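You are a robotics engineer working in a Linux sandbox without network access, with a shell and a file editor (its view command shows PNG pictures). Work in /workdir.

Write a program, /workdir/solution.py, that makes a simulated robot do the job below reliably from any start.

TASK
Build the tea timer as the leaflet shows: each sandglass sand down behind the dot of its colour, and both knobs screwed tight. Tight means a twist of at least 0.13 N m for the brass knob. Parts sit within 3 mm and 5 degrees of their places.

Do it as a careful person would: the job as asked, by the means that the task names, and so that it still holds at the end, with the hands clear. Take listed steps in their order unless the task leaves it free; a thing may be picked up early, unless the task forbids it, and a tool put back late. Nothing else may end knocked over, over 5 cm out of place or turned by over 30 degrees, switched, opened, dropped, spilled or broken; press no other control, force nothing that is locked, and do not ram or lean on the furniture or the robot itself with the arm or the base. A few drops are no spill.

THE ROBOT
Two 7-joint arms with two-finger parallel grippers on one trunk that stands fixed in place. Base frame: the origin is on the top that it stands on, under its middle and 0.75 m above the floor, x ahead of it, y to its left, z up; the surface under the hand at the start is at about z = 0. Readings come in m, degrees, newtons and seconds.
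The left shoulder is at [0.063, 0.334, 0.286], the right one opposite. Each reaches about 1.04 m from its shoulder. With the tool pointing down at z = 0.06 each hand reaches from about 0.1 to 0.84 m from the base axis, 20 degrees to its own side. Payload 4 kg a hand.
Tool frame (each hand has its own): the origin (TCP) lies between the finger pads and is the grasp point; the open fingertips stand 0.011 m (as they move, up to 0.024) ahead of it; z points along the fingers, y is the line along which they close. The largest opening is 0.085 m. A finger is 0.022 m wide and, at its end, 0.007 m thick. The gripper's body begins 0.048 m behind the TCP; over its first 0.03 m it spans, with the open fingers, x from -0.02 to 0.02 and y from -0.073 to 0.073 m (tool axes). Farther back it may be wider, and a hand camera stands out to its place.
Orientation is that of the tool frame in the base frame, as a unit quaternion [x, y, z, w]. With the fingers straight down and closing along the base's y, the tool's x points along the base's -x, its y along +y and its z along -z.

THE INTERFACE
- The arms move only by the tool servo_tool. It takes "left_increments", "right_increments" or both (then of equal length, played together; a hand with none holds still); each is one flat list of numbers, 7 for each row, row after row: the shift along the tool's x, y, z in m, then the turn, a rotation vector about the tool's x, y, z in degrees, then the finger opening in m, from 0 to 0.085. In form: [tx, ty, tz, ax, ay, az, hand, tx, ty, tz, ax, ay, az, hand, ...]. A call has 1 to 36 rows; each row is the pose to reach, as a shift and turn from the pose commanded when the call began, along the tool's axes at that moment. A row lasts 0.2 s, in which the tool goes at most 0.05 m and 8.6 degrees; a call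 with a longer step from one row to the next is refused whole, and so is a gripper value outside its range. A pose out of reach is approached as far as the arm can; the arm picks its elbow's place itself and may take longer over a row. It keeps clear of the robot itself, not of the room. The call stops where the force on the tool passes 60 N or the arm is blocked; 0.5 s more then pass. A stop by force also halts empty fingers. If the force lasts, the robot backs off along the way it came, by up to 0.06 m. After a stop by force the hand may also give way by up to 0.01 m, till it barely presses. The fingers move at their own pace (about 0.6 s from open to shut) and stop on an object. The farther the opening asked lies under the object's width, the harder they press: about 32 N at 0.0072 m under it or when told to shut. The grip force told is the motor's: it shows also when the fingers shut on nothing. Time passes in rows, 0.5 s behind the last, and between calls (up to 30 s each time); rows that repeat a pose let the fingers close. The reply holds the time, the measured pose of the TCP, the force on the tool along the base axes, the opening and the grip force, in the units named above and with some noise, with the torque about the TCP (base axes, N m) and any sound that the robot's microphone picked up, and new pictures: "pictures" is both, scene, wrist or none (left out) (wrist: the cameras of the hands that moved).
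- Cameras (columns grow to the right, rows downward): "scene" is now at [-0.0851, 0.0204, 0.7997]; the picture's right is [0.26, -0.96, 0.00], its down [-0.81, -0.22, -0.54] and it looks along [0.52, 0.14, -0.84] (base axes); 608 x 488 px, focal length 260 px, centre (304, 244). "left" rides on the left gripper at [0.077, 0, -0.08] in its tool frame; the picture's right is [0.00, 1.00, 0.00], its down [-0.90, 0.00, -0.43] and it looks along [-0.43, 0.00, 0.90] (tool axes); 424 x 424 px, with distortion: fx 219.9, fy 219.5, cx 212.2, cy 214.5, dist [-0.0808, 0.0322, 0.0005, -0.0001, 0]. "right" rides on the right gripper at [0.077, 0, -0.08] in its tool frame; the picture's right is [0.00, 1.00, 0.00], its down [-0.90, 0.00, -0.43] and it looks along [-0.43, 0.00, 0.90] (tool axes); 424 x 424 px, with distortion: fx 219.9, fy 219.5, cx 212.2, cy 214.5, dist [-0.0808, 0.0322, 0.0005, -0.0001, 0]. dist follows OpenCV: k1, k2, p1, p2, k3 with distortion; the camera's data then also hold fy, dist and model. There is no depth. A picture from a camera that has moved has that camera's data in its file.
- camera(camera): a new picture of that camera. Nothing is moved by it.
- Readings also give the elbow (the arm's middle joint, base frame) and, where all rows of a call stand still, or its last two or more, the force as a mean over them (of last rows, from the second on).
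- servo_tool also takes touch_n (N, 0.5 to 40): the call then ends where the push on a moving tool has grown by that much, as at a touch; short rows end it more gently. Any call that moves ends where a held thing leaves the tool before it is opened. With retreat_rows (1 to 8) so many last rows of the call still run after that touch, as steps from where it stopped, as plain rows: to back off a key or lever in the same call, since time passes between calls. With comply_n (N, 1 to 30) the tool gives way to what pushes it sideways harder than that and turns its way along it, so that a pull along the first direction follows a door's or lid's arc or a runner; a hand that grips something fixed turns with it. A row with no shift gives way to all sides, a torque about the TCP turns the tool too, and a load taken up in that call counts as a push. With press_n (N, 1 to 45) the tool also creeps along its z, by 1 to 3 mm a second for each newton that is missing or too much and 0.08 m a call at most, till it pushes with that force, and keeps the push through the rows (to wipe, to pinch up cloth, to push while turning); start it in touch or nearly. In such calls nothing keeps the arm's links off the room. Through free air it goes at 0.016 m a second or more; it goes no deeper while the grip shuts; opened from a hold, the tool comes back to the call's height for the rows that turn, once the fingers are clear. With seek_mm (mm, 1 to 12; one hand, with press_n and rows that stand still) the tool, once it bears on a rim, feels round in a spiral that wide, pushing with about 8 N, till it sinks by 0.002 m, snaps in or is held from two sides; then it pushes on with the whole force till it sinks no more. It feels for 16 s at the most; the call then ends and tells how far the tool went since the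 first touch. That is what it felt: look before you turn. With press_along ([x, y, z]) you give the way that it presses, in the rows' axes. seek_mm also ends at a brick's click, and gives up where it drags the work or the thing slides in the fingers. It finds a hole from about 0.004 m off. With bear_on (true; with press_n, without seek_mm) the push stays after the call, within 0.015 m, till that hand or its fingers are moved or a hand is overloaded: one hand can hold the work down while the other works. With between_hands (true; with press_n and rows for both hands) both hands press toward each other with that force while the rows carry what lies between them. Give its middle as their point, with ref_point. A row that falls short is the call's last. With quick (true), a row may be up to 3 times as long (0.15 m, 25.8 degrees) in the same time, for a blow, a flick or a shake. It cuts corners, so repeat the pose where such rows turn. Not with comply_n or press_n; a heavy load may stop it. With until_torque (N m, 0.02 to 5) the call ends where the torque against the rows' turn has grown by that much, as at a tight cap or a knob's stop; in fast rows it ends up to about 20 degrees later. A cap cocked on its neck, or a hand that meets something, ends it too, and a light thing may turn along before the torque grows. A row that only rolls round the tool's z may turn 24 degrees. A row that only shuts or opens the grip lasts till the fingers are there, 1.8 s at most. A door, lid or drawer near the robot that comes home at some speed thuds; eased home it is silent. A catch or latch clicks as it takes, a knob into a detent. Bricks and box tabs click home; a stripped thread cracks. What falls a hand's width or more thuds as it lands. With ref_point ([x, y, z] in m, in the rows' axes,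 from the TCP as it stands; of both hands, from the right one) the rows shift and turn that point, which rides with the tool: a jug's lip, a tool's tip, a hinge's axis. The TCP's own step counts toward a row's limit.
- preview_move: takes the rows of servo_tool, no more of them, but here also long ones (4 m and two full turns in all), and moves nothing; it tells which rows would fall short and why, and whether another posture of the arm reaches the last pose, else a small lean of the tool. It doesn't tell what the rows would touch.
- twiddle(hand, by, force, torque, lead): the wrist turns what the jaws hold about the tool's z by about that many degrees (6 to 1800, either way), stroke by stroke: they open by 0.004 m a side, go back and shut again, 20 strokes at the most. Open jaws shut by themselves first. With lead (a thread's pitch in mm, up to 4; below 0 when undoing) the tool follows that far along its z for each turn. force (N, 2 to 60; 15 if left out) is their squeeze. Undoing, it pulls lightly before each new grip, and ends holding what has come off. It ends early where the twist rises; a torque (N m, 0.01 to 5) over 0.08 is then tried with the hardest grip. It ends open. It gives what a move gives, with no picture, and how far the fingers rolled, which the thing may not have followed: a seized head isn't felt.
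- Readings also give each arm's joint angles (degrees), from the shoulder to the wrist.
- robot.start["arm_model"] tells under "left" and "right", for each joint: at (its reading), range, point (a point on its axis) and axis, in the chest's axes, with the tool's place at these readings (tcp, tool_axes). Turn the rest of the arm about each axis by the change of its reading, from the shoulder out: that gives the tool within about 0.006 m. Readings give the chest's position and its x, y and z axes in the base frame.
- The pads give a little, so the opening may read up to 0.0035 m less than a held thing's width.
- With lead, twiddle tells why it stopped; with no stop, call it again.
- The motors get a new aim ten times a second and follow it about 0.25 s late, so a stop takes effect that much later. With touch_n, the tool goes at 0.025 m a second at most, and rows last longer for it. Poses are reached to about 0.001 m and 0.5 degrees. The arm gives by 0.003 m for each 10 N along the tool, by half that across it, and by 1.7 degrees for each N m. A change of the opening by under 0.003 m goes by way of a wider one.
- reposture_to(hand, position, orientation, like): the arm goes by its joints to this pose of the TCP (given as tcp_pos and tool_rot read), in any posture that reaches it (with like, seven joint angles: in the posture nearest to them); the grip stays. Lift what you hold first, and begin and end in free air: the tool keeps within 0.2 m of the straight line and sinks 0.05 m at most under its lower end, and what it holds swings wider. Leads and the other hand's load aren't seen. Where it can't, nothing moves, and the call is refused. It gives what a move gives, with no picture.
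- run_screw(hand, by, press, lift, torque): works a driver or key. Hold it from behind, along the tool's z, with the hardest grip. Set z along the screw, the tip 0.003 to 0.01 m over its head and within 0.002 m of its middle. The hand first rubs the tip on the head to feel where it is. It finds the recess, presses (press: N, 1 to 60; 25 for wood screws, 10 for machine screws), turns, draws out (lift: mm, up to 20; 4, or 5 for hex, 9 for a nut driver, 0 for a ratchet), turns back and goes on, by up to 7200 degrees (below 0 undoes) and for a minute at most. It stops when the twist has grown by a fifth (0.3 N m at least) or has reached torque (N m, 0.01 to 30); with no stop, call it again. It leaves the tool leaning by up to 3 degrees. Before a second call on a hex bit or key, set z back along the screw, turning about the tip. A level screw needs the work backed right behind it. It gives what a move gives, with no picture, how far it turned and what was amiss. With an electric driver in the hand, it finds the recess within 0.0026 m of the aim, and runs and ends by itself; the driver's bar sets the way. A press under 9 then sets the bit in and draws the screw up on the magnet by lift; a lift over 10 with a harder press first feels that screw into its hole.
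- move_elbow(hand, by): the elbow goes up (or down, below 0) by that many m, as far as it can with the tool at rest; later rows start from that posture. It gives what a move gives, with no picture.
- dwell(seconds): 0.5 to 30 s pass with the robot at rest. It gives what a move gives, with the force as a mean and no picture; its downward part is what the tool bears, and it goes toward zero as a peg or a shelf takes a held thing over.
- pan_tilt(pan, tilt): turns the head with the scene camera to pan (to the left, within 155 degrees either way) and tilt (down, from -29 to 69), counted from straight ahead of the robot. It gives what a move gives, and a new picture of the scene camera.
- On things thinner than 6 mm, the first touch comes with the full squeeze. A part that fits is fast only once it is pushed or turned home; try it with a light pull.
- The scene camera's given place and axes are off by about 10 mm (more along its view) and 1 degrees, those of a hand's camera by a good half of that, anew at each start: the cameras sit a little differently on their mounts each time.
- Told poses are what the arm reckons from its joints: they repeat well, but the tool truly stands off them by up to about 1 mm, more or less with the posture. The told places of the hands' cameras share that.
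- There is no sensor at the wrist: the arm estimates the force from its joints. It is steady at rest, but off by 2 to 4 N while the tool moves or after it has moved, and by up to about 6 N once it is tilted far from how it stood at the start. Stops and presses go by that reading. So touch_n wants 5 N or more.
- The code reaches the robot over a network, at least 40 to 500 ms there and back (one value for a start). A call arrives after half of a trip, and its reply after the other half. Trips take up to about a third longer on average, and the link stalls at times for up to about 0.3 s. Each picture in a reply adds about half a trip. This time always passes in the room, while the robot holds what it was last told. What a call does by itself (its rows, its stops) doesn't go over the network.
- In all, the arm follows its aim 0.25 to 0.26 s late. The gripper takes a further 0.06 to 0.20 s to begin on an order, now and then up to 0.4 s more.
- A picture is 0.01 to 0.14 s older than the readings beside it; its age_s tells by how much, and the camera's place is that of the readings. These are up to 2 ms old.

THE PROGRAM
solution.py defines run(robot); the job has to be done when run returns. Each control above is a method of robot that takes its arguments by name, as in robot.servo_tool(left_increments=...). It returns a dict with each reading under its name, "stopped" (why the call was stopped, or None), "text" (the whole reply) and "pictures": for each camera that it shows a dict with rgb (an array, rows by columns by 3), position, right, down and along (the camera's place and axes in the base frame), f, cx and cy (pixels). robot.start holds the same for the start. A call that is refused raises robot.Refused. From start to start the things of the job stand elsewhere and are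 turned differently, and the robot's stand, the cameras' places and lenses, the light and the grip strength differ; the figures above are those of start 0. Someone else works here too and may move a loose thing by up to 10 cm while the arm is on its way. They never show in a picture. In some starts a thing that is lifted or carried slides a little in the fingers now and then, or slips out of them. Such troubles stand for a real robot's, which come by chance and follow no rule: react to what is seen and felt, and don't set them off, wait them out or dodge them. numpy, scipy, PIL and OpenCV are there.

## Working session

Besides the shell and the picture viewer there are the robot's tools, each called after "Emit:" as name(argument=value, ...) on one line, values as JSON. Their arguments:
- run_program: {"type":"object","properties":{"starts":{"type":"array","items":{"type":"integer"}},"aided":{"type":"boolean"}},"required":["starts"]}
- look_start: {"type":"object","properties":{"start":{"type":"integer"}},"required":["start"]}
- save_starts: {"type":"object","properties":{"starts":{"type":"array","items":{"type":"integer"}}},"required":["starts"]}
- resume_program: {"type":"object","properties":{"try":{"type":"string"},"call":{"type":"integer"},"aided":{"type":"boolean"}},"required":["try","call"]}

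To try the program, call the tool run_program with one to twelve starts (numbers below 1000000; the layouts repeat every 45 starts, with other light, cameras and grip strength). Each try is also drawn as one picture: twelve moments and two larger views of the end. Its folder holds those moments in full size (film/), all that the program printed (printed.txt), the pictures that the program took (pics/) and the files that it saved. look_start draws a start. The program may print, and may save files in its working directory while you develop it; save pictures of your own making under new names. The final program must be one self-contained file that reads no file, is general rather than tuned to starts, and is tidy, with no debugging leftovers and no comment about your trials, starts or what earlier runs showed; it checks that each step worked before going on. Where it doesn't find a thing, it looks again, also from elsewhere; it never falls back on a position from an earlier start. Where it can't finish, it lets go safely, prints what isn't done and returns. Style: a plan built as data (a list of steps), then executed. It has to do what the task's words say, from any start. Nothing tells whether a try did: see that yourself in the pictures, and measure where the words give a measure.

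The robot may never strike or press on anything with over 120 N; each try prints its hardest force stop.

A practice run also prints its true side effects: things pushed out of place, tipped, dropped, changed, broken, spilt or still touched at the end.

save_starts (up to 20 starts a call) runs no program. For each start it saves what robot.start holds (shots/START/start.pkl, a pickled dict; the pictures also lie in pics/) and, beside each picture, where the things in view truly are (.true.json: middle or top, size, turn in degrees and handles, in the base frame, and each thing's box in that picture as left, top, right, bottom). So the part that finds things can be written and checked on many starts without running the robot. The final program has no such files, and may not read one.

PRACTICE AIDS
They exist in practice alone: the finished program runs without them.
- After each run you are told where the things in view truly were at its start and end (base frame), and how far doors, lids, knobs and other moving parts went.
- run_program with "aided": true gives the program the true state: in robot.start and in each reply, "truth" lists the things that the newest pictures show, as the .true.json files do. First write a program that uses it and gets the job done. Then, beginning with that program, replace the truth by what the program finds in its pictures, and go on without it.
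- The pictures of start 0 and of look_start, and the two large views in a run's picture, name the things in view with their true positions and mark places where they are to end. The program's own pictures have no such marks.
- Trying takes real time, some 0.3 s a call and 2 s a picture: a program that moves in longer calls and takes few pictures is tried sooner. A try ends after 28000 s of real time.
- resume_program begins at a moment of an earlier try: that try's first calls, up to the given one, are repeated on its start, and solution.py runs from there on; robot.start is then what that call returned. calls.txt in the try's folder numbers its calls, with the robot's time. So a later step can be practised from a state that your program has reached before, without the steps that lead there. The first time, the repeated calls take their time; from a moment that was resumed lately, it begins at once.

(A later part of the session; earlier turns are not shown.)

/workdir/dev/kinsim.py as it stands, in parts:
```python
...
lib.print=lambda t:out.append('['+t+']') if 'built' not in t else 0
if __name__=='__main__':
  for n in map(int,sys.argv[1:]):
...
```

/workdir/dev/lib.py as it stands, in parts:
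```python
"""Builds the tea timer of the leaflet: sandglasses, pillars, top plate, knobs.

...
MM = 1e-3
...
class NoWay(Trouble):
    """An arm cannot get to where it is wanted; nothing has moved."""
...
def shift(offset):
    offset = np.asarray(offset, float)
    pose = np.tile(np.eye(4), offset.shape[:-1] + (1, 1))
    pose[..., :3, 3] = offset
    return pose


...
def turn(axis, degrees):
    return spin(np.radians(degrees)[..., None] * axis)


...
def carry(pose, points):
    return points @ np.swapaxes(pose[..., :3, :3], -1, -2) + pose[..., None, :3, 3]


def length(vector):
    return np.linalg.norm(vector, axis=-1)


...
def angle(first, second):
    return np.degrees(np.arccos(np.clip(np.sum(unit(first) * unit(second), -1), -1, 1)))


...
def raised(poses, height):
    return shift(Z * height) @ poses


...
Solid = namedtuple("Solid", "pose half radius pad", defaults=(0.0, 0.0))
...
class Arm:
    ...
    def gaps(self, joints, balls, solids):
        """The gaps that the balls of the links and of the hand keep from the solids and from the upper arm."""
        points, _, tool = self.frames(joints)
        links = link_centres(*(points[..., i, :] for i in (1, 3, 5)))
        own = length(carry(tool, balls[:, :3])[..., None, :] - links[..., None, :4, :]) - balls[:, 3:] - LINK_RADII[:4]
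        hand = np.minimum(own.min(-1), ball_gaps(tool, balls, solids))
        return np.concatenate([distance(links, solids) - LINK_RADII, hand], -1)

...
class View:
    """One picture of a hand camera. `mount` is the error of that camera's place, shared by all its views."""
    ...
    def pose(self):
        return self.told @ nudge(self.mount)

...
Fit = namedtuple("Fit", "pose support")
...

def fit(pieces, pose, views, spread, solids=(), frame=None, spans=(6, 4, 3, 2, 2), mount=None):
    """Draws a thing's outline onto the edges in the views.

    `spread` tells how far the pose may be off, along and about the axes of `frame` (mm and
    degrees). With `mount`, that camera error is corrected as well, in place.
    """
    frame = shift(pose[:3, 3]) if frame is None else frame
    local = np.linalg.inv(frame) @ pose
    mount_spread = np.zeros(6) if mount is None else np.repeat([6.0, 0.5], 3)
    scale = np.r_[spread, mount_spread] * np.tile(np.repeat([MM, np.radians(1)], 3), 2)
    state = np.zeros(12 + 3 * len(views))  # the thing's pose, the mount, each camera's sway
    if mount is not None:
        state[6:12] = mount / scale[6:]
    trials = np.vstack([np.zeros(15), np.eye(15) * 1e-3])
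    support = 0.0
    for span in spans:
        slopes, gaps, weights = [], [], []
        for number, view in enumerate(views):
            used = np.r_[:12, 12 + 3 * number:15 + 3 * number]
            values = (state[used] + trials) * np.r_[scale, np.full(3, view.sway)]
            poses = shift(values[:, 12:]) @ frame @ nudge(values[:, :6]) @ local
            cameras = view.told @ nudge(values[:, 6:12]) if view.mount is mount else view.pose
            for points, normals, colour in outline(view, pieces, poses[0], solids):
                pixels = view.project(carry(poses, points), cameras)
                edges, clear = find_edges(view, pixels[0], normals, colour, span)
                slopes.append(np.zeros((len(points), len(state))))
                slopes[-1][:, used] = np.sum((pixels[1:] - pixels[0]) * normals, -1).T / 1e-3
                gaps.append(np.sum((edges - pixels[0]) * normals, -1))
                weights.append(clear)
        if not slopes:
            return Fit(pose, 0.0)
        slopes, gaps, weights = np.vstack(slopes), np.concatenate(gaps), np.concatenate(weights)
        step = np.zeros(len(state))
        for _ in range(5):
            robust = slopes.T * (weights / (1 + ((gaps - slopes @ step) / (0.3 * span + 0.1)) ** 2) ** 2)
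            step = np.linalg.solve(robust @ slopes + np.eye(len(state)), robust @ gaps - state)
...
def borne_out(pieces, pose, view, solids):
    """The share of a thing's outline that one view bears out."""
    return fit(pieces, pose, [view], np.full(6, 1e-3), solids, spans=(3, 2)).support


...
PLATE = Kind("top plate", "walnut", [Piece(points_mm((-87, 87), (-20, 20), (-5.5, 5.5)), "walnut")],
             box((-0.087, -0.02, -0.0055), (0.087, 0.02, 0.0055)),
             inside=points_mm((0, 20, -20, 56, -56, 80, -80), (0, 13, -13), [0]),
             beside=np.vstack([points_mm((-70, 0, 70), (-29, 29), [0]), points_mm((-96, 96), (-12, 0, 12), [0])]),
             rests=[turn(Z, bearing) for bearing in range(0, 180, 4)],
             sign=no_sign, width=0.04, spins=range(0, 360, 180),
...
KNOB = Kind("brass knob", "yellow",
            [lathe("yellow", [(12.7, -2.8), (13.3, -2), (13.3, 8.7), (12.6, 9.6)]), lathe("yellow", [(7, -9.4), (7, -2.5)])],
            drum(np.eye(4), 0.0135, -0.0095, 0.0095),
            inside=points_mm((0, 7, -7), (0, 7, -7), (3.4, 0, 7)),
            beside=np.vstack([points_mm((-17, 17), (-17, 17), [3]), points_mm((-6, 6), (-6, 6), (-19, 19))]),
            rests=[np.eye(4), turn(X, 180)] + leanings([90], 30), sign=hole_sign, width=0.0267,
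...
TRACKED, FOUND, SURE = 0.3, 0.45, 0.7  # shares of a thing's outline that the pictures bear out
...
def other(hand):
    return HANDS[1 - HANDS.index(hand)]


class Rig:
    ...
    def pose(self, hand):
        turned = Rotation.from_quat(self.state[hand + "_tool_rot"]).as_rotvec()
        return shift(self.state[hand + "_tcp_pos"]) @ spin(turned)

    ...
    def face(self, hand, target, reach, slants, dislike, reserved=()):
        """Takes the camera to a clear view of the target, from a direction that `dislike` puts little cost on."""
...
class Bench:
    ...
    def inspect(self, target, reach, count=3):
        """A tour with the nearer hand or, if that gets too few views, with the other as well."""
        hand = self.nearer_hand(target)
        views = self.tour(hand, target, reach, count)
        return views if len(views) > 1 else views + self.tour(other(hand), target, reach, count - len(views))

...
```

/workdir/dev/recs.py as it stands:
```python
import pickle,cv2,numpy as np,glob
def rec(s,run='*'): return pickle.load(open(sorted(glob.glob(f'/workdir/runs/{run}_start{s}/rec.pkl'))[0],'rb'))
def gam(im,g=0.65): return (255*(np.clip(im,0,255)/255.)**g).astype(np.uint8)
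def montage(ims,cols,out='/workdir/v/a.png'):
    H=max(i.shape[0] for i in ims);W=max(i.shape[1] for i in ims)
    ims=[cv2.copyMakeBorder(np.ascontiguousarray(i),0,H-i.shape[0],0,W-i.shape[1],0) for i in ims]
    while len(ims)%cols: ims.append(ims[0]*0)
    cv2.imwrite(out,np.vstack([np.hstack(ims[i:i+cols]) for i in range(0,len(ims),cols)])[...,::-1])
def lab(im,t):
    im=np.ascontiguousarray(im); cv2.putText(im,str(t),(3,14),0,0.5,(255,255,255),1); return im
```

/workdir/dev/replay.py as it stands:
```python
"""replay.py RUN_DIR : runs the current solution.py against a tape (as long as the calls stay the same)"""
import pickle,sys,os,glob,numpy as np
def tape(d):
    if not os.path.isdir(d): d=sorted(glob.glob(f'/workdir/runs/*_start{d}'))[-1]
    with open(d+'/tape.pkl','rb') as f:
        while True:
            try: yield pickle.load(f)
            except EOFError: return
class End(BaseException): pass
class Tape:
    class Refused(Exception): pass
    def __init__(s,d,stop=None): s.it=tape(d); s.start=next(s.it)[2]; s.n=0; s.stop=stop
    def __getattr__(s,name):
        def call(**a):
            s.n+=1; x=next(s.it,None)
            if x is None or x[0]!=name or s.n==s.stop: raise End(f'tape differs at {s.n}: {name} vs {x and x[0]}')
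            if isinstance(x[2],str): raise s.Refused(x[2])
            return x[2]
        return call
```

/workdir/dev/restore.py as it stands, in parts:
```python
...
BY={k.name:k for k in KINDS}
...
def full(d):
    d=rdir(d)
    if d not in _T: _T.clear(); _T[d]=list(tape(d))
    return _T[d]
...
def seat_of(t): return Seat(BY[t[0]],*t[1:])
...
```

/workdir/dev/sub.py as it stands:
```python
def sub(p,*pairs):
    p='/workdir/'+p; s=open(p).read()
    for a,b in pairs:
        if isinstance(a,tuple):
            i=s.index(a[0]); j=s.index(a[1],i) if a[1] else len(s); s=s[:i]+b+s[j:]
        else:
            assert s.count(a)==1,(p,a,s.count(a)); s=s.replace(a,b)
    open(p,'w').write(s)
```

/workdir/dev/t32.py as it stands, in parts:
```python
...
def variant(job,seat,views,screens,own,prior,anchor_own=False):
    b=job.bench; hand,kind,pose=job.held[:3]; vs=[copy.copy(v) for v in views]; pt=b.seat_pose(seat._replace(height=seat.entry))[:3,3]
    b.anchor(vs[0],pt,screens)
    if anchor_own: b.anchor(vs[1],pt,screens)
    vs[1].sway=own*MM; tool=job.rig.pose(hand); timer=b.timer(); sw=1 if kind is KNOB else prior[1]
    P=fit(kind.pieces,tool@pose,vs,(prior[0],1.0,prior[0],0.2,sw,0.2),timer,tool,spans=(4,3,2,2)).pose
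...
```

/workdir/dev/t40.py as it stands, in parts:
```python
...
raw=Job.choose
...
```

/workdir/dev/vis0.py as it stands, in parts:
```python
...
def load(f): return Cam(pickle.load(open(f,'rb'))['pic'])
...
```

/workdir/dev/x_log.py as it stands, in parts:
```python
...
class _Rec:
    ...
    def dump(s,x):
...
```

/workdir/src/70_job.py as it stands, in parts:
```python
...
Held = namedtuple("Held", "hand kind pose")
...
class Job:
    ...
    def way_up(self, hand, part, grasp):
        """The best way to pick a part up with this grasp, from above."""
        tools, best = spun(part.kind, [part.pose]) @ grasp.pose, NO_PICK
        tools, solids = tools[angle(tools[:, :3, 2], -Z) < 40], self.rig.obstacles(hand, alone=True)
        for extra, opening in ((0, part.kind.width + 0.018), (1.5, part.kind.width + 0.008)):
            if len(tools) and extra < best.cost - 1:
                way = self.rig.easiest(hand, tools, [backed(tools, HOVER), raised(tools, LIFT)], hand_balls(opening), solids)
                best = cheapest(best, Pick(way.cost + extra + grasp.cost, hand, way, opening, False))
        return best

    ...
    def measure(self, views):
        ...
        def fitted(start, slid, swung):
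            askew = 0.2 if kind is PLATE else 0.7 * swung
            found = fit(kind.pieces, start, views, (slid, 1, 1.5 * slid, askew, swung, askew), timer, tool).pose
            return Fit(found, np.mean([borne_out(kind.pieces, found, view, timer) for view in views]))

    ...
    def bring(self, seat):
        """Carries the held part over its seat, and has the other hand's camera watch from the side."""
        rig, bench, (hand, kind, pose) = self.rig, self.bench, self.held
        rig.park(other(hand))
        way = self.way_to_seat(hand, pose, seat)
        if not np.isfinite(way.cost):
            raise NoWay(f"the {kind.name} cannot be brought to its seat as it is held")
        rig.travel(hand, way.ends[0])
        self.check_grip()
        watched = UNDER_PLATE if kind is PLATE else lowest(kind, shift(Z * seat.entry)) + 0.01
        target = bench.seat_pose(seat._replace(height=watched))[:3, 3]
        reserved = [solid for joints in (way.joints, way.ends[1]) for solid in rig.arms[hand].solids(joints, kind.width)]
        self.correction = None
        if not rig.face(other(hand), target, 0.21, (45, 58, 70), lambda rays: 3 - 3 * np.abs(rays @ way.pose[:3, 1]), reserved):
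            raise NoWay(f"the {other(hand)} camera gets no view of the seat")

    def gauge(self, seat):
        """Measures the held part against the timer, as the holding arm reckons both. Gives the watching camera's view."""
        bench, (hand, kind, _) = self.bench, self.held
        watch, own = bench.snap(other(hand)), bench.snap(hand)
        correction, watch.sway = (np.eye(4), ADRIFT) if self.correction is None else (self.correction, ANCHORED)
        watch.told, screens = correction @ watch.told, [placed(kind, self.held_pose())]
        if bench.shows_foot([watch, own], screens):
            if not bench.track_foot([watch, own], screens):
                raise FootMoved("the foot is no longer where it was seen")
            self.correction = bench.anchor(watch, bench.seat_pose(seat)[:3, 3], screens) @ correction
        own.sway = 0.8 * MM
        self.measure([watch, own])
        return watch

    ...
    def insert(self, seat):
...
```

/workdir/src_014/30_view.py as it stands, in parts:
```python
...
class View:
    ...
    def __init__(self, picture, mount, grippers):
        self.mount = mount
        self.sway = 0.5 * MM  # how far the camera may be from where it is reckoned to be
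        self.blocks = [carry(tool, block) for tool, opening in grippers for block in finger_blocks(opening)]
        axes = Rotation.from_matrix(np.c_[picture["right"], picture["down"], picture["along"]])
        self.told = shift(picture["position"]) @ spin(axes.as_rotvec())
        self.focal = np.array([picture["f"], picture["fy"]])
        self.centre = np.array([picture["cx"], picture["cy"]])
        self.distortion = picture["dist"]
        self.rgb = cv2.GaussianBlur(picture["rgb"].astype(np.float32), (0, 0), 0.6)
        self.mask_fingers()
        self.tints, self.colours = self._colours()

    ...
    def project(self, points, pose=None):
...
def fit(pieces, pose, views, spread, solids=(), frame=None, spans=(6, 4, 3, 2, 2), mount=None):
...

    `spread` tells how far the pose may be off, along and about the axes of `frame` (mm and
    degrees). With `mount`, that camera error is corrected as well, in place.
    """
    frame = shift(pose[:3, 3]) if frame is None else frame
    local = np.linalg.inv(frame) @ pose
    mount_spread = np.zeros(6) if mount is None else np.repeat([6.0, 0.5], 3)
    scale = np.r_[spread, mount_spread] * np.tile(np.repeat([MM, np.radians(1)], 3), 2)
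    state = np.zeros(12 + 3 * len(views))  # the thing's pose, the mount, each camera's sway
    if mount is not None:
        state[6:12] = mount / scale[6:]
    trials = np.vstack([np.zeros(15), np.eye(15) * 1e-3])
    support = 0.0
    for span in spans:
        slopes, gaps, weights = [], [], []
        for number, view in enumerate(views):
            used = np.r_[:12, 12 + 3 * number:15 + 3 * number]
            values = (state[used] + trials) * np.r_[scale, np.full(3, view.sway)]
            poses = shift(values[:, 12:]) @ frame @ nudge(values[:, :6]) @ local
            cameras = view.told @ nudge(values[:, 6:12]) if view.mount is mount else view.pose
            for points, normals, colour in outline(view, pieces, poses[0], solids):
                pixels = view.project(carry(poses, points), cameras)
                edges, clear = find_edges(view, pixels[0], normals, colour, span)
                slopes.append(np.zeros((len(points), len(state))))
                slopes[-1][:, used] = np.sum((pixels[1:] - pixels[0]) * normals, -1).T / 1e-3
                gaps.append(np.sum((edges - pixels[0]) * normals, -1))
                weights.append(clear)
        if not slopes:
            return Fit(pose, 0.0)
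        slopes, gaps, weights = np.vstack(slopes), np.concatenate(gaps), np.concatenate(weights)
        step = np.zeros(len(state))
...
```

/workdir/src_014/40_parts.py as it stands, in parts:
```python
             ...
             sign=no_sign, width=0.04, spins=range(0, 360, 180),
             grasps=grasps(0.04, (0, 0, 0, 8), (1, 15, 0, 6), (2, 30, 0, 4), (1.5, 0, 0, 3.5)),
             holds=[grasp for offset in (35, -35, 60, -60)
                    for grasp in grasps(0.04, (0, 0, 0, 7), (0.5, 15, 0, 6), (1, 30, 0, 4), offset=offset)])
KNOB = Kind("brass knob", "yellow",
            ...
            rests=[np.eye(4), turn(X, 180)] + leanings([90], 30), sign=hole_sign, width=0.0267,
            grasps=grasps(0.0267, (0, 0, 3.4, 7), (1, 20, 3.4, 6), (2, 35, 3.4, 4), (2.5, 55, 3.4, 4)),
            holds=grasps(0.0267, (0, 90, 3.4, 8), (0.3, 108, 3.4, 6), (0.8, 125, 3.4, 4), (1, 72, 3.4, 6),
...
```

```bash
cd /workdir && python - <<'E'
import sys; sys.path.insert(0,'dev')
from sub import sub
sub('src/40_parts.py',
("(2, 30, 0, 4), (1.5, 0, 0, 3.5)),","(2, 30, 0, 4), (2.5, 45, 0, 2), (1.5, 0, 0, 3.5)),"),
("(0.5, 15, 0, 6), (1, 30, 0, 4), offset=offset)","(0.5, 15, 0, 6), (1, 30, 0, 4), (1.5, 45, 0, 2), offset=offset)"),
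("(2.5, 55, 3.4, 4)),","(2.5, 55, 3.4, 4),\n                          (3, 72, 3.4, 6), (3.5, 90, 3.4, 8)),"))
sub('src/70_job.py',("-Z) < 40]","-Z) < 48]"))
E
python build.py dev/x_log.py; cd dev; (python t40.py 17 plate;  python t40.py 37 plate | tail -12) | cut -c1-400 & (python t40.py 31 knob | tail -1; python t40.py 41 knob | tail -1; python t40.py 4 knob | tail -1;python t40.py 104 knob | tail -1; python t40.py 131 knob | tail -1 ) | cut -c1-400; wait
```

```text
1638 lines
right 2.5 [-15.   0.  15.] 45 up 5.9 [-69.  50. -20. 133.  -6.  40. -21.] down 1.5
right 2.5 [15.  0. 15.] -45 up 5.4 [-69.  50. -20. 133.  -5.  40. 159.] down 2.7
left 1.5 [50.  0. 15.] -45 up 4.8 [  49.   65.  -51.  110.  138.   47. -113.] down inf
right 1.5 [50.  0. 15.] -45 up 3.4 [-71.  50. -20. 127.  -3.  46. 158.] down 2.9
left 1.5 [-50.   0.  15.] 45 up 4.8 [ 49.  65. -51. 110. 138.  47.  67.] down inf
right 1.5 [-50.   0.  15.] 45 up 3.6 [-57.  48.   0. 128. -19.  49.  -2.] down 1.7
left 1 [70.  0. 17.] -30 up 4.4 [ 49.  61. -54. 102. 101.  41. -82.] down inf
left 1.5 [75.  0. 15.] -45 up 4.1 [  57.   57.  -37.  116.  146.   42. -132.] down inf
right 1.5 [75.  0. 15.] -45 up 3.5 [-84.  56. -37. 123.  14.  52. 140.] down inf
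left 1 [-70.   0.  17.] 30 up 2.6 [ 49.  61. -54. 102. 101.  41.  98.] down inf
left 1.5 [-75.   0.  15.] 45 up 4.1 [ 57.  57. -37. 116. 146.  42.  48.] down inf
right 1.5 [-75.   0.  15.] 45 up 3.6 [-58.  48.   0. 124. -17.  53.  -3.] down inf

right 2.5 [-15.   0.  15.] 45 up 5.8 [-69.  51. -19. 133.  -5.  39. -21.] down 1.4
right 2.5 [15.  0. 15.] -45 up 6.3 [-69.  51. -19. 133.  -5.  39. 159.] down 1.9
left 1.5 [50.  0. 15.] -45 up 4.8 [  57.   59.  -36.  111.  144.   39. -129.] down inf
right 1.5 [50.  0. 15.] -45 up 4.7 [ -30.   55.   37.  129.  -41.   64. -151.] down 2.0
left 1.5 [-50.   0.  15.] 45 up 4.8 [ 57.  59. -36. 111. 144.  39.  51.] down inf
right 1.5 [-50.   0.  15.] 45 up 4.4 [-71.  51. -19. 127.  -3.  45. -21.] down 1.7
left 1 [70.  0. 17.] -30 up 4.3 [ 49.  62. -54. 102. 102.  41. -83.] down inf
left 1.5 [75.  0. 15.] -45 up 4.1 [  57.   58.  -36.  115.  147.   42. -133.] down inf
right 1.5 [75.  0. 15.] -45 up 3.9 [ -32.   55.   37.  124.  -39.   66. -153.] down inf
left 1 [-70.   0.  17.] 30 up 2.6 [ 49.  62. -54. 102. 102.  41.  97.] down inf
left 1.5 [-75.   0.  15.] 45 up 4.1 [ 57.  58. -36. 115. 147.  42.  47.] down inf
right 1.5 [-75.   0.  15.] 45 up 3.7 [-72.  51. -19. 123.  -1.  50. -22.] down inf

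right 2.5 [-15.   0.  15.] 45 up 6.5 [-69.  52. -19. 133.  -5.  38. -21.] down 1.4
right 2.5 [15.  0. 15.] -45 up 6.4 [-69.  52. -19. 133.  -5.  38. 159.] down 1.9
left 1.5 [50.  0. 15.] -45 up 4.8 [  58.   59.  -36.  111.  145.   39. -130.] down inf
right 1.5 [50.  0. 15.] -45 up 7.6 [ -30.   56.   37.  129.  -42.   63. -150.] down 2.0
left 1.5 [-50.   0.  15.] 45 up 4.8 [ 58.  59. -36. 111. 145.  39.  50.] down inf
right 1.5 [-50.   0.  15.] 45 up 7.3 [-71.  52. -19. 127.  -3.  45. -21.] down 1.7
left 1 [70.  0. 17.] -30 up 4.1 [ 50.  63. -53. 102. 103.  41. -83.] down inf
left 1.5 [75.  0. 15.] -45 up 4.2 [  57.   59.  -36.  115.  148.   42. -133.] down inf
right 1.5 [75.  0. 15.] -45 up 4.0 [ -32.   56.   37.  124.  -40.   66. -153.] down inf
left 1 [-70.   0.  17.] 30 up 2.6 [ 50.  63. -53. 102. 103.  41.  97.] down inf
left 1.5 [-75.   0.  15.] 45 up 4.5 [ 57.  59. -36. 115. 148.  42.  47.] down inf
right 1.5 [-75.   0.  15.] 45 up 3.8 [-72.  52. -19. 123.  -1.  49. -21.] down inf

left 1 [70.  0. 17.] -30 up 4.5 [ 50.  63. -53. 102. 104.  41. -84.] down inf
left 1 [-70.   0.  17.] 30 up 4.5 [ 50.  63. -53. 102. 104.  41.  96.] down inf

left 0.5 [64.  0. 17.] -15 up 3.7 [ 58.  39.  24. 124. -73.  27. 118.] down inf
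right 0.5 [64.  0. 17.] -15 up 3.0 [  70.   48.   20.   95.   -8.   51. -139.] down inf
right 1 [70.  0. 17.] -30 up 4.5 [  80.   61.   35.   80.  -14.   72. -137.] down inf
left 0.5 [-64.   0.  17.] 15 up 3.5 [ 58.  39.  24. 124. -73.  27. -62.] down inf
right 0.5 [-64.   0.  17.] 15 up 2.4 [57. 47.  0. 95. 10. 51. 25.] down inf
right 1 [-70.   0.  17.] 30 up 3.7 [62. 57.  0. 79. 14. 72. 20.] down inf

| gr l35:4.3 w25/45/60 | ye l20:1.1 w25/45/45 | re r20:1.5 w30/45/35 | pi l0:0.5 w25/58/40 | pi l20:1.8 w25/70/60 | to r45:7.3 [Try 1 to lay the top plate on: the left camera gets no view of the seat.] | to r45:7.3 [Try 2 to lay the top plate on: the left camera gets no view of the seat.] | to r45:8.0 [Try 3 to lay the top plate on: the left camera gets no view of the seat.] | to l30:10.5 [Try 4 t
left 0.5 [-39.   0.  17.] 15 up 2.2 [ 49.  62. -54.  88.  65.  47. 146.] down 0.6
left 1 [-45.   0.  17.] 30 up 2.9 [ 43.  61. -54. 105. 100.  33. 113.] down 1.4
left 1.5 [-50.   0.  15.] 45 up 5.9 [  87.   50.   20.  120. -146.   40.  -27.] down inf
right 1.5 [-50.   0.  15.] 45 up 6.2 [ 69.  48.   0. 131.  22.  46.   1.] down 2.2
left 1.5 [-20.   0.  15.] -45 up 4.7 [ 39.  75. -64. 104. 134.  41. -83.] down inf
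left 0.5 [64.  0. 17.] -15 up 1.4 [ 54.  53. -39.  93.  51.  35. -28.] down inf
left 1 [70.  0. 17.] -30 up 2.7 [ 40.  60. -55. 110. 104.  34. -72.] down inf
left 0 [-60.   0.  16.] 0 up 4.2 [  88.   54.   19.   75.  -18.   54. -157.] down inf
left 0.5 [-64.   0.  17.] 15 up 2.0 [ 47.  60. -55.  93.  67.  46. 142.] down inf
left 1 [-70.   0.  17.] 30 up 2.8 [ 40.  60. -55. 110. 104.  34. 108.] down inf

| gr r0:0.6 w21/58/25 | ye r90:6.2 PASS 0.4+0.4 w30/45/10 | re r90:6.3 PASS 0.6+0.4 w30/45/15 | pi l0:0.9 w25/58/40 | pi l20:1.8 w30/70/45 | to l15:5.8 NOROUTE w23/71/80 | br l20:1.5 w30/70/70 | br l0:0.5 w21/58/75
| gr l0:0.6 w30/45/5 | ye r0:0.5 w25/58/10 | re r0:0.6 w25/58/55 | pi l20:1.2 w25/45/20 | pi l0:0.7 w25/70/60 | to l0:0.9 w26/54/40 | br l72:5.2 w21/58/30 | br l0:0.5 w21/70/50
| gr r0:0.5 w21/70/55 | ye r0:0.5 w25/58/25 | re r0:0.6 w25/70/55 | pi l0:1.1 w25/58/40 | pi l0:0.7 w25/70/60 | to l0:0.9 NOROUTE w26/54/40 | br l72:4.4 w21/58/30 | br l0:0.4 w21/70/50
| gr r0:0.5 w21/70/55 | ye r20:1.3 w25/58/10 | re r20:1.6 w25/58/25 | pi r0:0.7 w25/70/40 | pi l0:0.5 w25/70/60 | to l0:1.5 w20/87/0 | br l108:6.5 PASS 0.6+1.7 w21/70/70 | br l0:0.5 w21/70/50
| gr r0:0.5 w21/70/55 | ye r20:1.3 w25/58/10 | re r20:1.6 w25/58/25 | pi r0:0.7 w25/70/40 | pi l0:0.5 w25/70/60 | to l0:1.5 w20/87/0 | br l55:3.9 w21/70/35 | br l0:0.5 w21/70/50
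| gr l0:0.6 w30/45/5 | ye r0:0.5 w25/58/10 | re r0:0.6 w25/58/55 | pi l20:1.2 w25/45/20 | pi l0:0.7 w25/70/60 | to l0:0.9 w26/54/40 | br l108:6.6 PASS 0.6+1.7 w21/70/70 | br l0:0.5 w21/70/50
```

```bash
cd /workdir/dev && cat > t41.py <<'E'
"""experiments on measure with the cached gauges: t41.py variant..."""
from restore import *
import inspect
from multiprocessing import Pool
src=inspect.getsource(lib.fit)
src=src.replace("state = np.zeros(12 + 3 * len(views))","state = np.zeros(12 + 4 * len(views))").replace("np.r_[:12, 12 + 3 * number:15 + 3 * number]","np.r_[:12, 12 + 4 * number:15 + 4 * number]")
src=src.replace("gaps.append(np.sum((edges - pixels[0]) * normals, -1))","slopes[-1][:, 15 + 4 * number] = getattr(view,'bloat',0); gaps.append(np.sum((edges - pixels[0]) * normals, -1) - getattr(view,'bloat',0) * state[15 + 4 * number])")
src=src.replace("def fit(","def fitb(")
exec(src,lib.__dict__)
def measure(kind,tool,pose,views,timer,o):
    def fitted(start, slid, swung):
        askew = 0.2 if kind is PLATE else o.get('ask',0.7) * swung
        for v,b in zip(views,o.get('bloat',(0,0))): v.bloat=b
        found = lib.fitb(kind.pieces, start, views, (slid, o.get('y',1), o.get('z',1.5) * slid, askew, swung, askew), timer, tool).pose
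        return Fit(found, np.mean([borne_out(kind.pieces, found, view, timer) for view in views]))
    found = fitted(tool @ pose, o.get('slid',1.8), 1 if kind is KNOB else 2); w=False
    if found.support < FOUND:
        starts = [raised(tool, -sunk) @ turn(Y, swung) @ pose for sunk in (0, 0.007) for swung in range(-35, 36, 7)]
        wide = max((fitted(start, 3, 5) for start in starts), key=lambda found: found.support)
        w=wide.support > max(found.support + 0.12, 0.4); found = wide if w else found
    return (np.linalg.inv(tool) @ found.pose if found.support > 0.2 else pose),w
VAR={'base':{}, 'bloat':dict(bloat=(0.7,0.7)),'bloatown':dict(bloat=(0,1)),'ref':dict(ref=1),'refbloat':dict(ref=1,bloat=(0.7,0.7)),
 'bloaty':dict(bloat=(0.7,0.7),y=0.3,sway=1.2),'y':dict(y=0.3,sway=1.2),'refbloaty':dict(ref=1,bloat=(0.7,0.7),y=0.3,sway=1.2),'sw':dict(sway=2),'none':dict(none=1)}
VAR.update(eval(os.environ.get('VAR','{}')))
def one(f):
    R={k:[] for k in sys.argv[1:]}
    for seq in pickle.load(open(f,'rb')):
        kind=BY[seq['kind']]; seat=seat_of(seq['seat']); pose={k:seq['pose'] for k in R}; ref=dict(pose)
        for g in seq['G']:
            views=[]
            for a,told,sway in g['views']: v=View(*a); v.told=told; v.sway=sway; views.append(v)
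            timer=[Solid(*s) for s in g['timer']]
            for k in R:
                o=VAR[k]; views[1].sway=o.get('sway',0.8)*MM
                if o.get('none'): p=pose[k]
                else:
                    p,w=measure(kind,g['tool'],ref[k] if o.get('ref') else pose[k],views,timer,o)
                    if w or length(p[:3,3]-ref[k][:3,3])>0.003: ref[k]=p
                pose[k]=p; P=g['tool']@p; t=g['truth']
                if t is None or g['fe'] is None: continue
                e=(P[:3,3]-t['centre']-g['fe'])*1000
                R[k].append((seq['d'],g['n'],kind.name.split()[-1],P[2,3]>seat.entry+0.02,*e,angle(P[:3,2],Z),t['tilt']))
    return R
if __name__=='__main__':
    with Pool(2) as p: RS=p.map(one,sorted(glob.glob('cache/g_*')),1)
    for k in sys.argv[1:]:
        rows=[r for R in RS for r in R[k]]; pickle.dump(rows,open(f'/tmp/r41_{k}.pkl','wb')); s=f'{k:10}'
        for nm in('sandglass','pillar','plate','knob'):
            A=np.array([r[4:] for r in rows if r[2]==nm and not r[3]]); h=length(A[:,:2])
            s+=f" | {nm[:4]} xy {np.sqrt((h**2).mean()):.2f} p90 {np.percentile(h,90):.1f} max {h.max():.1f} z {A[:,2].mean():.1f}/{A[:,2].std():.1f} t {np.sqrt(((A[:,3]-A[:,4])**2).mean()):.1f}"
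        print(s)
E
export OMP_NUM_THREADS=1; time python t41.py none base bloat bloatown ref refbloat y bloaty refbloaty sw
```

```text
none       | sand xy 1.22 p90 1.7 max 4.4 z 0.1/1.7 t 0.9 | pill xy 1.25 p90 1.9 max 3.1 z 0.7/4.0 t 0.7 | plat xy 1.04 p90 1.6 max 1.7 z 0.1/1.7 t 1.1 | knob xy 1.13 p90 1.6 max 2.4 z -0.9/1.1 t 2.6
base       | sand xy 1.69 p90 2.8 max 4.8 z -0.7/1.4 t 0.8 | pill xy 0.82 p90 1.3 max 1.5 z 0.8/1.7 t 0.6 | plat xy 0.75 p90 1.1 max 1.4 z -0.8/0.8 t 0.4 | knob xy 1.21 p90 2.0 max 2.6 z 0.5/0.8 t 2.6
bloat      | sand xy 1.11 p90 1.7 max 3.1 z -0.3/0.9 t 0.7 | pill xy 0.80 p90 1.2 max 1.5 z 0.9/1.5 t 0.7 | plat xy 0.75 p90 1.0 max 1.5 z -0.5/1.0 t 0.4 | knob xy 1.02 p90 1.5 max 1.8 z -0.0/0.7 t 2.6
bloatown   | sand xy 1.00 p90 1.5 max 2.7 z -0.0/0.9 t 0.6 | pill xy 0.81 p90 1.3 max 1.7 z 0.7/1.6 t 0.7 | plat xy 0.73 p90 1.0 max 1.4 z -0.7/0.9 t 0.4 | knob xy 1.00 p90 1.3 max 1.6 z -0.2/0.7 t 2.6
ref        | sand xy 1.20 p90 1.9 max 2.8 z -0.5/1.3 t 0.7 | pill xy 0.94 p90 1.4 max 2.1 z 0.5/1.9 t 0.6 | plat xy 0.71 p90 1.1 max 1.3 z -0.8/0.8 t 0.4 | knob xy 1.02 p90 1.5 max 2.2 z 0.3/0.7 t 2.6
refbloat   | sand xy 1.15 p90 1.9 max 3.7 z -0.3/1.0 t 0.7 | pill xy 0.94 p90 1.3 max 2.4 z 0.5/1.7 t 0.6 | plat xy 0.75 p90 1.1 max 1.6 z -0.5/1.0 t 0.4 | knob xy 0.93 p90 1.2 max 1.4 z -0.2/0.6 t 2.6
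y          | sand xy 1.66 p90 2.6 max 4.8 z -0.6/1.3 t 0.8 | pill xy 0.79 p90 1.3 max 1.6 z 0.7/1.2 t 0.6 | plat xy 0.77 p90 1.1 max 1.8 z -1.0/1.0 t 0.4 | knob xy 0.96 p90 1.5 max 1.8 z 0.1/0.6 t 1.6
bloaty     | sand xy 1.23 p90 1.8 max 3.3 z -0.3/0.9 t 0.7 | pill xy 0.80 p90 1.1 max 1.7 z 0.8/1.1 t 0.7 | plat xy 0.73 p90 1.1 max 1.9 z -0.8/1.2 t 0.4 | knob xy 0.98 p90 1.5 max 1.8 z -0.0/0.6 t 2.6
refbloaty  | sand xy 0.94 p90 1.4 max 2.4 z -0.1/0.8 t 0.5 | pill xy 0.89 p90 1.2 max 2.4 z 0.4/1.2 t 0.6 | plat xy 0.83 p90 1.3 max 1.6 z -0.9/1.1 t 0.4 | knob xy 0.91 p90 1.2 max 1.6 z -0.2/0.6 t 2.6
sw         | sand xy 1.63 p90 2.5 max 4.6 z -0.5/1.1 t 0.8 | pill xy 0.89 p90 1.3 max 1.9 z 0.8/1.6 t 0.7 | plat xy 1.06 p90 1.8 max 2.1 z -0.9/1.1 t 0.4 | knob xy 1.28 p90 2.3 max 2.8 z 0.2/0.6 t 2.6
real	5m41.524s
user	11m6.195s
sys	0m0.559s
```

```bash
cd /workdir/dev && export OMP_NUM_THREADS=1; VAR="dict(a=dict(bloat=(0,1),y=0.5),b=dict(bloat=(0,1),y=0.3,sway=1.2),c=dict(bloat=(0,1),y=0.3,sway=1.2,ref=1),d=dict(bloat=(0,1),y=0.5,ask=0.4),e=dict(bloat=(0,2),y=0.5,sway=1.0),f=dict(bloat=(0.3,1),y=0.5,ref=1))" python t41.py a b c d e f
```

```text
a          | sand xy 1.05 p90 1.6 max 2.7 z -0.0/0.9 t 0.6 | pill xy 0.79 p90 1.3 max 1.5 z 0.7/1.8 t 0.7 | plat xy 0.72 p90 1.0 max 1.4 z -0.7/0.9 t 0.4 | knob xy 0.95 p90 1.3 max 1.5 z -0.2/0.7 t 2.6
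b          | sand xy 1.11 p90 1.5 max 2.9 z -0.0/0.9 t 0.7 | pill xy 0.78 p90 1.2 max 1.6 z 0.6/1.3 t 0.7 | plat xy 0.78 p90 1.2 max 2.0 z -0.9/1.1 t 0.4 | knob xy 1.18 p90 1.5 max 3.5 z -0.3/0.8 t 2.9
c          | sand xy 1.02 p90 1.6 max 2.4 z 0.0/0.8 t 0.6 | pill xy 0.83 p90 1.3 max 1.7 z 0.3/1.4 t 0.6 | plat xy 0.84 p90 1.3 max 1.7 z -1.0/1.0 t 0.4 | knob xy 1.16 p90 1.4 max 3.5 z -0.4/0.8 t 2.9
d          | sand xy 0.91 p90 1.4 max 2.2 z 0.1/1.0 t 0.6 | pill xy 0.77 p90 1.2 max 1.5 z 0.7/1.8 t 0.7 | plat xy 0.72 p90 1.0 max 1.4 z -0.7/0.9 t 0.4 | knob xy 0.95 p90 1.3 max 1.5 z -0.2/0.7 t 2.6
e          | sand xy 0.90 p90 1.4 max 2.0 z 0.1/0.8 t 0.6 | pill xy 0.80 p90 1.3 max 1.6 z 0.7/1.7 t 0.7 | plat xy 0.76 p90 1.1 max 1.6 z -0.8/1.0 t 0.4 | knob xy 0.93 p90 1.3 max 1.7 z -0.4/0.9 t 2.7
f          | sand xy 1.13 p90 1.9 max 3.3 z -0.1/1.0 t 0.6 | pill xy 0.84 p90 1.2 max 1.6 z 0.5/1.9 t 0.6 | plat xy 0.73 p90 1.1 max 1.4 z -0.7/0.9 t 0.4 | knob xy 0.93 p90 1.3 max 1.4 z -0.3/0.6 t 2.6
```

```bash
cd /workdir && python - <<'E'
import sys; sys.path.insert(0,'dev')
from sub import sub
sub('src/30_view.py',
('''        self.sway = 0.5 * MM  # how far the camera may be from where it is reckoned to be
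''','''        self.sway = 0.5 * MM  # how far the camera may be from where it is reckoned to be
        self.fringe = 0.0     # by how many pixels light and shade may swell or shrink an outline
'''),
('''    state = np.zeros(12 + 3 * len(views))  # the thing's pose, the mount, each camera's sway
''','''    state = np.zeros(12 + 4 * len(views))  # the thing's pose, the mount, each view's sway and fringe
'''),
("np.vstack([np.zeros(15), np.eye(15) * 1e-3])","np.vstack([np.zeros(16), np.eye(16) * 1e-3])"),
("12 + 3 * number:15 + 3 * number]","12 + 4 * number:16 + 4 * number]"),
("np.full(3, view.sway)]","np.full(3, view.sway), view.fringe]"),
("shift(values[:, 12:])","shift(values[:, 12:15])"),
("pixels = view.project(carry(poses, points), cameras)\n","pixels = view.project(carry(poses, points), cameras) + values[:, 15:, None] * normals\n"))
sub('src/70_job.py',
("own.sway = 0.8 * MM","own.sway, own.fringe = MM, 2.0"),
("else 0.7 * swung","else 0.6 * swung"),
("(slid, 1, 1.5 * slid,","(slid, 0.5, 1.5 * slid,"),
('''        if not rig.face(other(hand), target, 0.21, (45, 58, 70), lambda rays: 3 - 3 * np.abs(rays @ way.pose[:3, 1]), reserved):
            raise NoWay(f"the {other(hand)} camera gets no view of the seat")
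''','''        for reach in (0.21, 0.35):
            if rig.face(other(hand), target, reach, (45, 58, 70), lambda rays: 3 - 3 * np.abs(rays @ way.pose[:3, 1]), reserved):
                break
'''))
sub('dev/t41.py',
(("src=inspect","def measure"),""),
(("def measure","VAR={"),'''def measure(kind,tool,pose,views,timer,o):
    class J: pass
    j=J(); j.rig=J(); j.bench=J(); j.held=Held('left',kind,pose); j.rig.pose=lambda h:tool; j.bench.timer=lambda:timer
    j.hold=lambda h,k,p:setattr(j,'held',Held(h,k,p)); views[1].fringe=o.get('fringe',2); Job.measure(j,views); return j.held.pose,False
'''),
("o.get('sway',0.8)","o.get('sway',1)"))
E
python build.py dev/x_log.py; cd dev; export OMP_NUM_THREADS=1; python t41.py base;  python t40.py 17 none | tail -1 | cut -c1-500
```

```text
1640 lines
base       | sand xy 0.88 p90 1.4 max 1.8 z 0.1/0.8 t 0.6 | pill xy 0.80 p90 1.3 max 1.6 z 0.7/1.7 t 0.7 | plat xy 0.76 p90 1.1 max 1.6 z -0.8/1.0 t 0.4 | knob xy 0.99 p90 1.4 max 2.1 z -0.4/0.8 t 2.6
| gr l35:4.3 w25/45/60 | ye l20:1.1 w25/45/45 | re r20:1.5 w30/45/35 | pi l0:0.5 w25/58/40 | pi l20:1.8 w25/70/60 | to r45:7.3 NOROUTE w32/67/40 | br l0:0.5 w25/58/50 | br l20:1.6 w21/70/40
```

```bash
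cd /workdir && grep -h "twiddle" runs/014*/log.txt | grep -v STOP | cut -c1-150 | sed 's/the twist at the wrist rose to the torque asked for/TQ/' | awk '{$1="";$2=""; print}' | cut -c1-110 | head -40; grep -h "handed over" runs/014*/log.txt | cut -c1-170; grep -h "STOP\|TXT" runs/014*/log.txt | sed 's/^\[[0-9]* t[0-9]*\]//; s/[0-9]\+/N/g' | cut -c1-140 | sort | uniq -c
```

```text
  twiddle 1030.0 None [295.2 72.2 148.5] foot [295.6 -1.3] 0.2 s0.70
  twiddle 1030.0 None [295.7 72.9 148.7] foot [296.2 -1. ] 0.4 s0.68
  twiddle 122.0 TQ [294.9 72.9 151.3] foot [296.4 -0.6] 0.5 s0.68
  twiddle 990.0 None [294.8 -71.4 149.4] foot [295. 0.9] 0.1 s0.67
  twiddle 990.0 None [295.3 -71.1 150.5] foot [295. 0.9] 0.1 s0.65
  twiddle 188.0 TQ [295.1 -71.5 151.8] foot [295.1 0.8] 0.0 s0.66
  twiddle 1030.0 None [245.7 72.9 148.9] foot [244.4 -0.7] 0.2 s0.68
  twiddle 1030.0 None [245.4 72.7 149.5] foot [244.2 -0.7] 0.2 s0.68
  twiddle 122.0 TQ [245.2 73.3 151.1] foot [244.6 -0.2] 0.5 s0.65
  twiddle 980.0 None [246. -70.9 149.5] foot [245.4 1.1] 0.1 s0.58
  twiddle 980.0 None [245.8 -71.3 149. ] foot [245.4 1.2] 0.1 s0.56
  twiddle 221.0 TQ [246.1 -71.4 151.5] foot [245.5 1.1] 0.2 s0.59
  twiddle 980.0 None [294.6 71.8 149.2] foot [295.1 -0.1] 0.1 s0.80
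  twiddle 980.0 None [295.6 72.4 148.5] foot [295. -0.4] 0.3 s0.81
  twiddle 222.0 TQ [295.2 72.4 150.2] foot [295.1 -0.3] 0.4 s0.84
  twiddle 1030.0 None [294.7 -71.1 149.7] foot [295.7 -0.2] 0.5 s0.67
  twiddle 1030.0 None [294.9 -71.4 148.5] foot [295.5 -0.3] 0.4 s0.66
  twiddle 179.0 TQ [294.6 -71.7 150.5] foot [295.4 -0.4] 0.6 s0.70
  twiddle 1020.0 None [296.4 72.7 149. ] foot [295.7 -0.6] -0.3 s0.67
  twiddle 1020.0 None [296.4 72.4 150.2] foot [296.1 -0.1] -0.5 s0.69
  twiddle 143.0 TQ [296.9 72.9 150.2] foot [296.4 0.6] -0.6 s0.69
  twiddle 1020.0 None [294.5 -71.8 149.4] foot [296. 1.5] -1.1 s0.63
  twiddle 1020.0 None [294.3 -71.5 147.9] foot [295.9 1.1] -1.4 s0.63
  twiddle 120.0 TQ [294.4 -72.2 150.7] foot [295.8 1.1] -1.5 s0.67
  twiddle 1030.0 None [295. 71. 149.3] foot [297.8 -1.4] 0.9 s0.77
  twiddle 1030.0 None [295.5 71.2 149.4] foot [298.3 -1.4] 1.0 s0.77
  twiddle 122.0 TQ [295.7 71.4 150.5] foot [298.6 -1.1] 1.0 s0.74
  twiddle 990.0 None [297.1 -73.5 150.1] foot [296.3 0.4] 0.7 s0.64
  twiddle 990.0 None [296.7 -73.3 151.1] foot [296.2 0.3] 0.7 s0.67
  twiddle 187.0 TQ [296.8 -73.7 151.1] foot [296.2 -0.2] 0.8 s0.65
  twiddle 980.0 None [294.2 -28.2 148.7] foot [ 293.8 -100.3] 0.4 s0.63
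  twiddle 980.0 None [294.5 -27.1 149. ] foot [ 293.5 -100.5] 0.3 s0.62
  twiddle 221.0 TQ [293.3 -27.6 150.7] foot [ 293.3 -100.3] 0.3 s0.65
  twiddle 980.0 None [ 294.9 -172.2 148.3] foot [ 293.7 -100.1] 0.4 s0.66
  twiddle 980.0 None [ 294.4 -171.9 148.7] foot [ 293.5 -100. ] 0.3 s0.62
  twiddle 222.0 TQ [ 294.1 -172.1 150.4] foot [293.6 -99.8] 0.3 s0.64
  twiddle 1010.0 None [296. 121.9 148.2] foot [296.1 50.4] 0.6 s0.76
  twiddle 1010.0 None [295.6 121.9 149.5] foot [296.7 50.5] 0.6 s0.69
  twiddle 150.0 TQ [296.2 122.2 151.2] foot [296.9 50.7] 0.6 s0.70
  twiddle 1020.0 None [295.9 -21.3 148.8] foot [295.6 51.2] 0.5 s0.58
[120 t258] handed over left 0.83 open 0.024 [-0.4  0.  48.6] [ -0.2   0.  -57.3]
[172 t368] handed over left 0.79 open 0.0237 [ 0.2  0.  49.4] [ -0.1   0.  -57.3]
[81 t190] handed over left 0.78 open 0.0242 [ 0.2  0.  49.1] [  0.2   0.  -57.3]
[170 t354] handed over left 0.70 open 0.0242 [ 0.8  0.  49.2] [ -0.1   0.  -57.3]
[75 t186] handed over left 0.78 open 0.0239 [-0.4  0.  48.8] [  0.2   0.  -57.3]
[326 t630] handed over right 0.45/0.42 open 0.026 [-0.9  0.  21.5] [  0.5   0.  -57.3]
[113 t276] handed over left 0.56 open 0.024 [-0.7  0.  49.2] [  0.5   0.  -57.3]
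[159 t385] handed over left 0.82 open 0.024 [-0.7  0.  49.4] [  0.    0.  -57.3]
[133 t286] handed over left 0.75 open 0.024 [-0.1  0.  48.3] [  0.1   0.  -57.3]
[189 t393] handed over left 0.76 open 0.024 [ 0.3  0.  48. ] [  0.    0.  -57.3]
[149 t325] handed over left 0.80 open 0.0236 [-0.4  0.  49.3] [  0.2   0.  -57.3]
      4  STOP servo_tool stopped in row N (left hand): it sank and bears again, or is held from two sides; the commanded pose is now the measured on
     18  STOP twiddle the twist at the wrist rose to the torque asked for
      4  TXT stopped in row N (left hand): it sank and bears again, or is held from two sides; the commanded pose is now the measured one
```

```bash
cd /workdir && grep -H "slide off" runs/014*/log.txt | sed 's/runs.014_start//; s/.log.txt//' | awk '{s=$0; gsub(/[][]/," ",s); split(s,a," "); if (a[6]^2+a[7]^2+a[8]^2>16) print}' | cut -c1-150; cd dev; python tx.py 109 104 113 | cut -c1-220; cd ..; for s in "256 335 400" "385 120 150"; do set -- $s; echo == $1; grep -n -A6 -B3 MOVED runs/014_start$1/log.txt | cut -c1-190 | head -24; done
```

```text
109:[108 t225]   slide off [-0.1  1.1  4.2] [ 73.6  65.5   0.4  46.8   0.5  66.8 -67. ]
109:[110 t228]   slide off [ 0.6 -3.  -6.8] [ 73.9  64.7   0.7  45.7   0.8  69.2 -67.2]
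307:[176 t426]   slide off [-0.8  0.4 -4.1] [65.1 29.1 -2.7 94.5  2.5 57.4 21.1]
385:[342 t702]   slide off [-0.3  0.  -4.3] [59.5 31.9 -2.8 89.3  1.3 58.2 25.8]
74:[168 t370]   slide off [-0.8 -1.2 -3.8] [ 47.4  20.8  -4.  120.9   1.9  32.9  37.2]
104 repost r {'like': [38.71, 20.05, -0.12, 61.85, 0.53, 69.3, -33.76]} t217 [531.5  47.8 454.2] F [-0.6  1.5 -1. ] q [ 38  20  -2  62   2  69 -34] 41.6 
105 repost r {'like': [73.62, 62.2, -0.05, 43.5, 1.05, 73.89, -67.53]} t220 [254.5 318.7  87.5] F [-0.6  0.3 -0.4] q [ 74  62   1  44   1  74 -68] 41.6 
106 camera right
107 servo_ r {'rows': 2, 'last': [-0.1, 0.4, 20.1, -0.0, -0.2, -0.3, 42.0]} t221 [254.7 318.4  68.4] F [-0.2 -0.7 -0.2] q [ 74  63   0  45   0  72 -67] 41.6 
108 servo_ r {'touch_n': 7, 'rows': 14, 'last': [0.4, 0.1, 41.0, -0.1, 0.4, 0.2, 42.0]} t225 [255.5 319.6  31.6] F [-1.7 -0.4  5.4] q [ 74  66   0  47   0  67 -67] 41.9 
109 servo_ r {'rows': 4, 'last': [0.0, 0.0, 0.0, 0.0, 0.0, 0.0, 15.0]} t227 [255.4 322.   33.6] F [-0.8  0.6  3.5] q [ 74  65   0  47   1  67 -67] 24.0 
110 servo_ r {'rows': 5, 'last': [0.5, -0.3, -20.0, 0.0, 0.0, -0.0, 15.0]} t228 [256.  319.   46.8] F [-0.5 -0.6 -1.3] q [ 74  65   1  46   1  69 -67] 24.0 
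111 servo_ r {'rows': 3, 'last': [1.2, 0.1, -50.0, -0.0, -0.0, 0.0, 15.0]} t230 [256.  318.1  96.4] F [ 1.4 -0.4 -0.4] q [ 74  62   1  43   1  75 -67] 24.0 
112 repost r {'like': [-15.58, 22.78, -36.34, 97.95, -36.59, 69.64, 92.5]} t240 [385.3 -39.5 329.5] F [-1.2  0.8  0.2] q [-16  23 -38  98 -36  69  92] 24.0 
113 servo_ l {'rows': 4, 'last': [0.0, 0.0, 0.0, 0.0, 0.0, 0.0, 36.0]} t242 [427.3 303.3 673.7] F [-1.4 -1.9  0.4] q [  4 -22   0  80   0  65   0] 35.5 
== 256
77-[353 t674] review 3 brass knob 0.92 err[ 0.7 -0.3 -1.1] tilt 0/0
78-[353 t674] choose brass knob [ 325.7 -291.3   16.9] left 0.5 lean 0 open 45
79-[364 t699] RAISE pick the fingers did not get round the brass knob
80:[370 t711] MOVED brass knob 90 [0.39, -0.229, 0.018] 0
81-[379 t730] review 3 brass knob 0.86 err[ 1.1  0.9 -0.8] tilt 0/0
82-[389 t750] review 3 brass knob 0.90 err[ 0.4  0.5 -1.2] tilt 0/0
83-[389 t750] choose brass knob [ 390.4 -228.5   16.8] left 1.5 lean 20 open 45
84-[399 t771] picked left open 0.0269 grip 37.6 in hand [ 1.5  0.  20.9] [-19.8   0.  -53.8]
85-[405 t780]   gauge foot [295.6   0.1] -0.7 s0.72 part 0.59/0.74 [ 1.5  0.5 20.3] -19.3 off [-0.4 -0.8 29.4] err[0.4 0.2 0.3] tilt 0/0
86-[409 t784]   gauge foot [295.6   0.2] -0.6 s0.71 part 0.52/0.73 [ 1.4  0.7 20.7] -18.9 off [-0.1  0.4 13.3] err[-0.2  0.6  0.2] tilt 1/1
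== 385
13-[80 t172] seated True 0.72 [-0.5  0.4 -2. ] err[-0.9  0.6 -1.7] tilt 1/0 foot [294.4 -99.8] -0.2 s0.76
14-[88 t186] review 3 yellow sandglass 0.88 err[-0.8  0.3  0.7] tilt 90/90
15-[88 t186] choose yellow sandglass [302.2 125.3  20.7] right 7.8 lean 90 open 32
16:[95 t202] MOVED yellow sandglass 30 [0.275, 0.114, 0.02] 90
17-[100 t212] RAISE pick the fingers did not get round the yellow sandglass
18-[111 t234] review 3 red sandglass 0.88 err[-0.7  0.9 -0.1] tilt 100/100 | yellow sandglass 0.81 err[-1.1  0.2  0.3] tilt 90/90
19-[111 t234] choose red sandglass [270.3 202.9  18.9] right 6.3 lean 90 open 42
20-[123 t260] picked right open 0.024 grip 30.8 in hand [35.9  0.  16.6] [57.3  0.   0.1]
21-[133 t286]   let go [379.1  -1.  339.4]
22-[133 t286] handed over left 0.75 open 0.024 [-0.1  0.  48.3] [  0.1   0.  -57.3]
```

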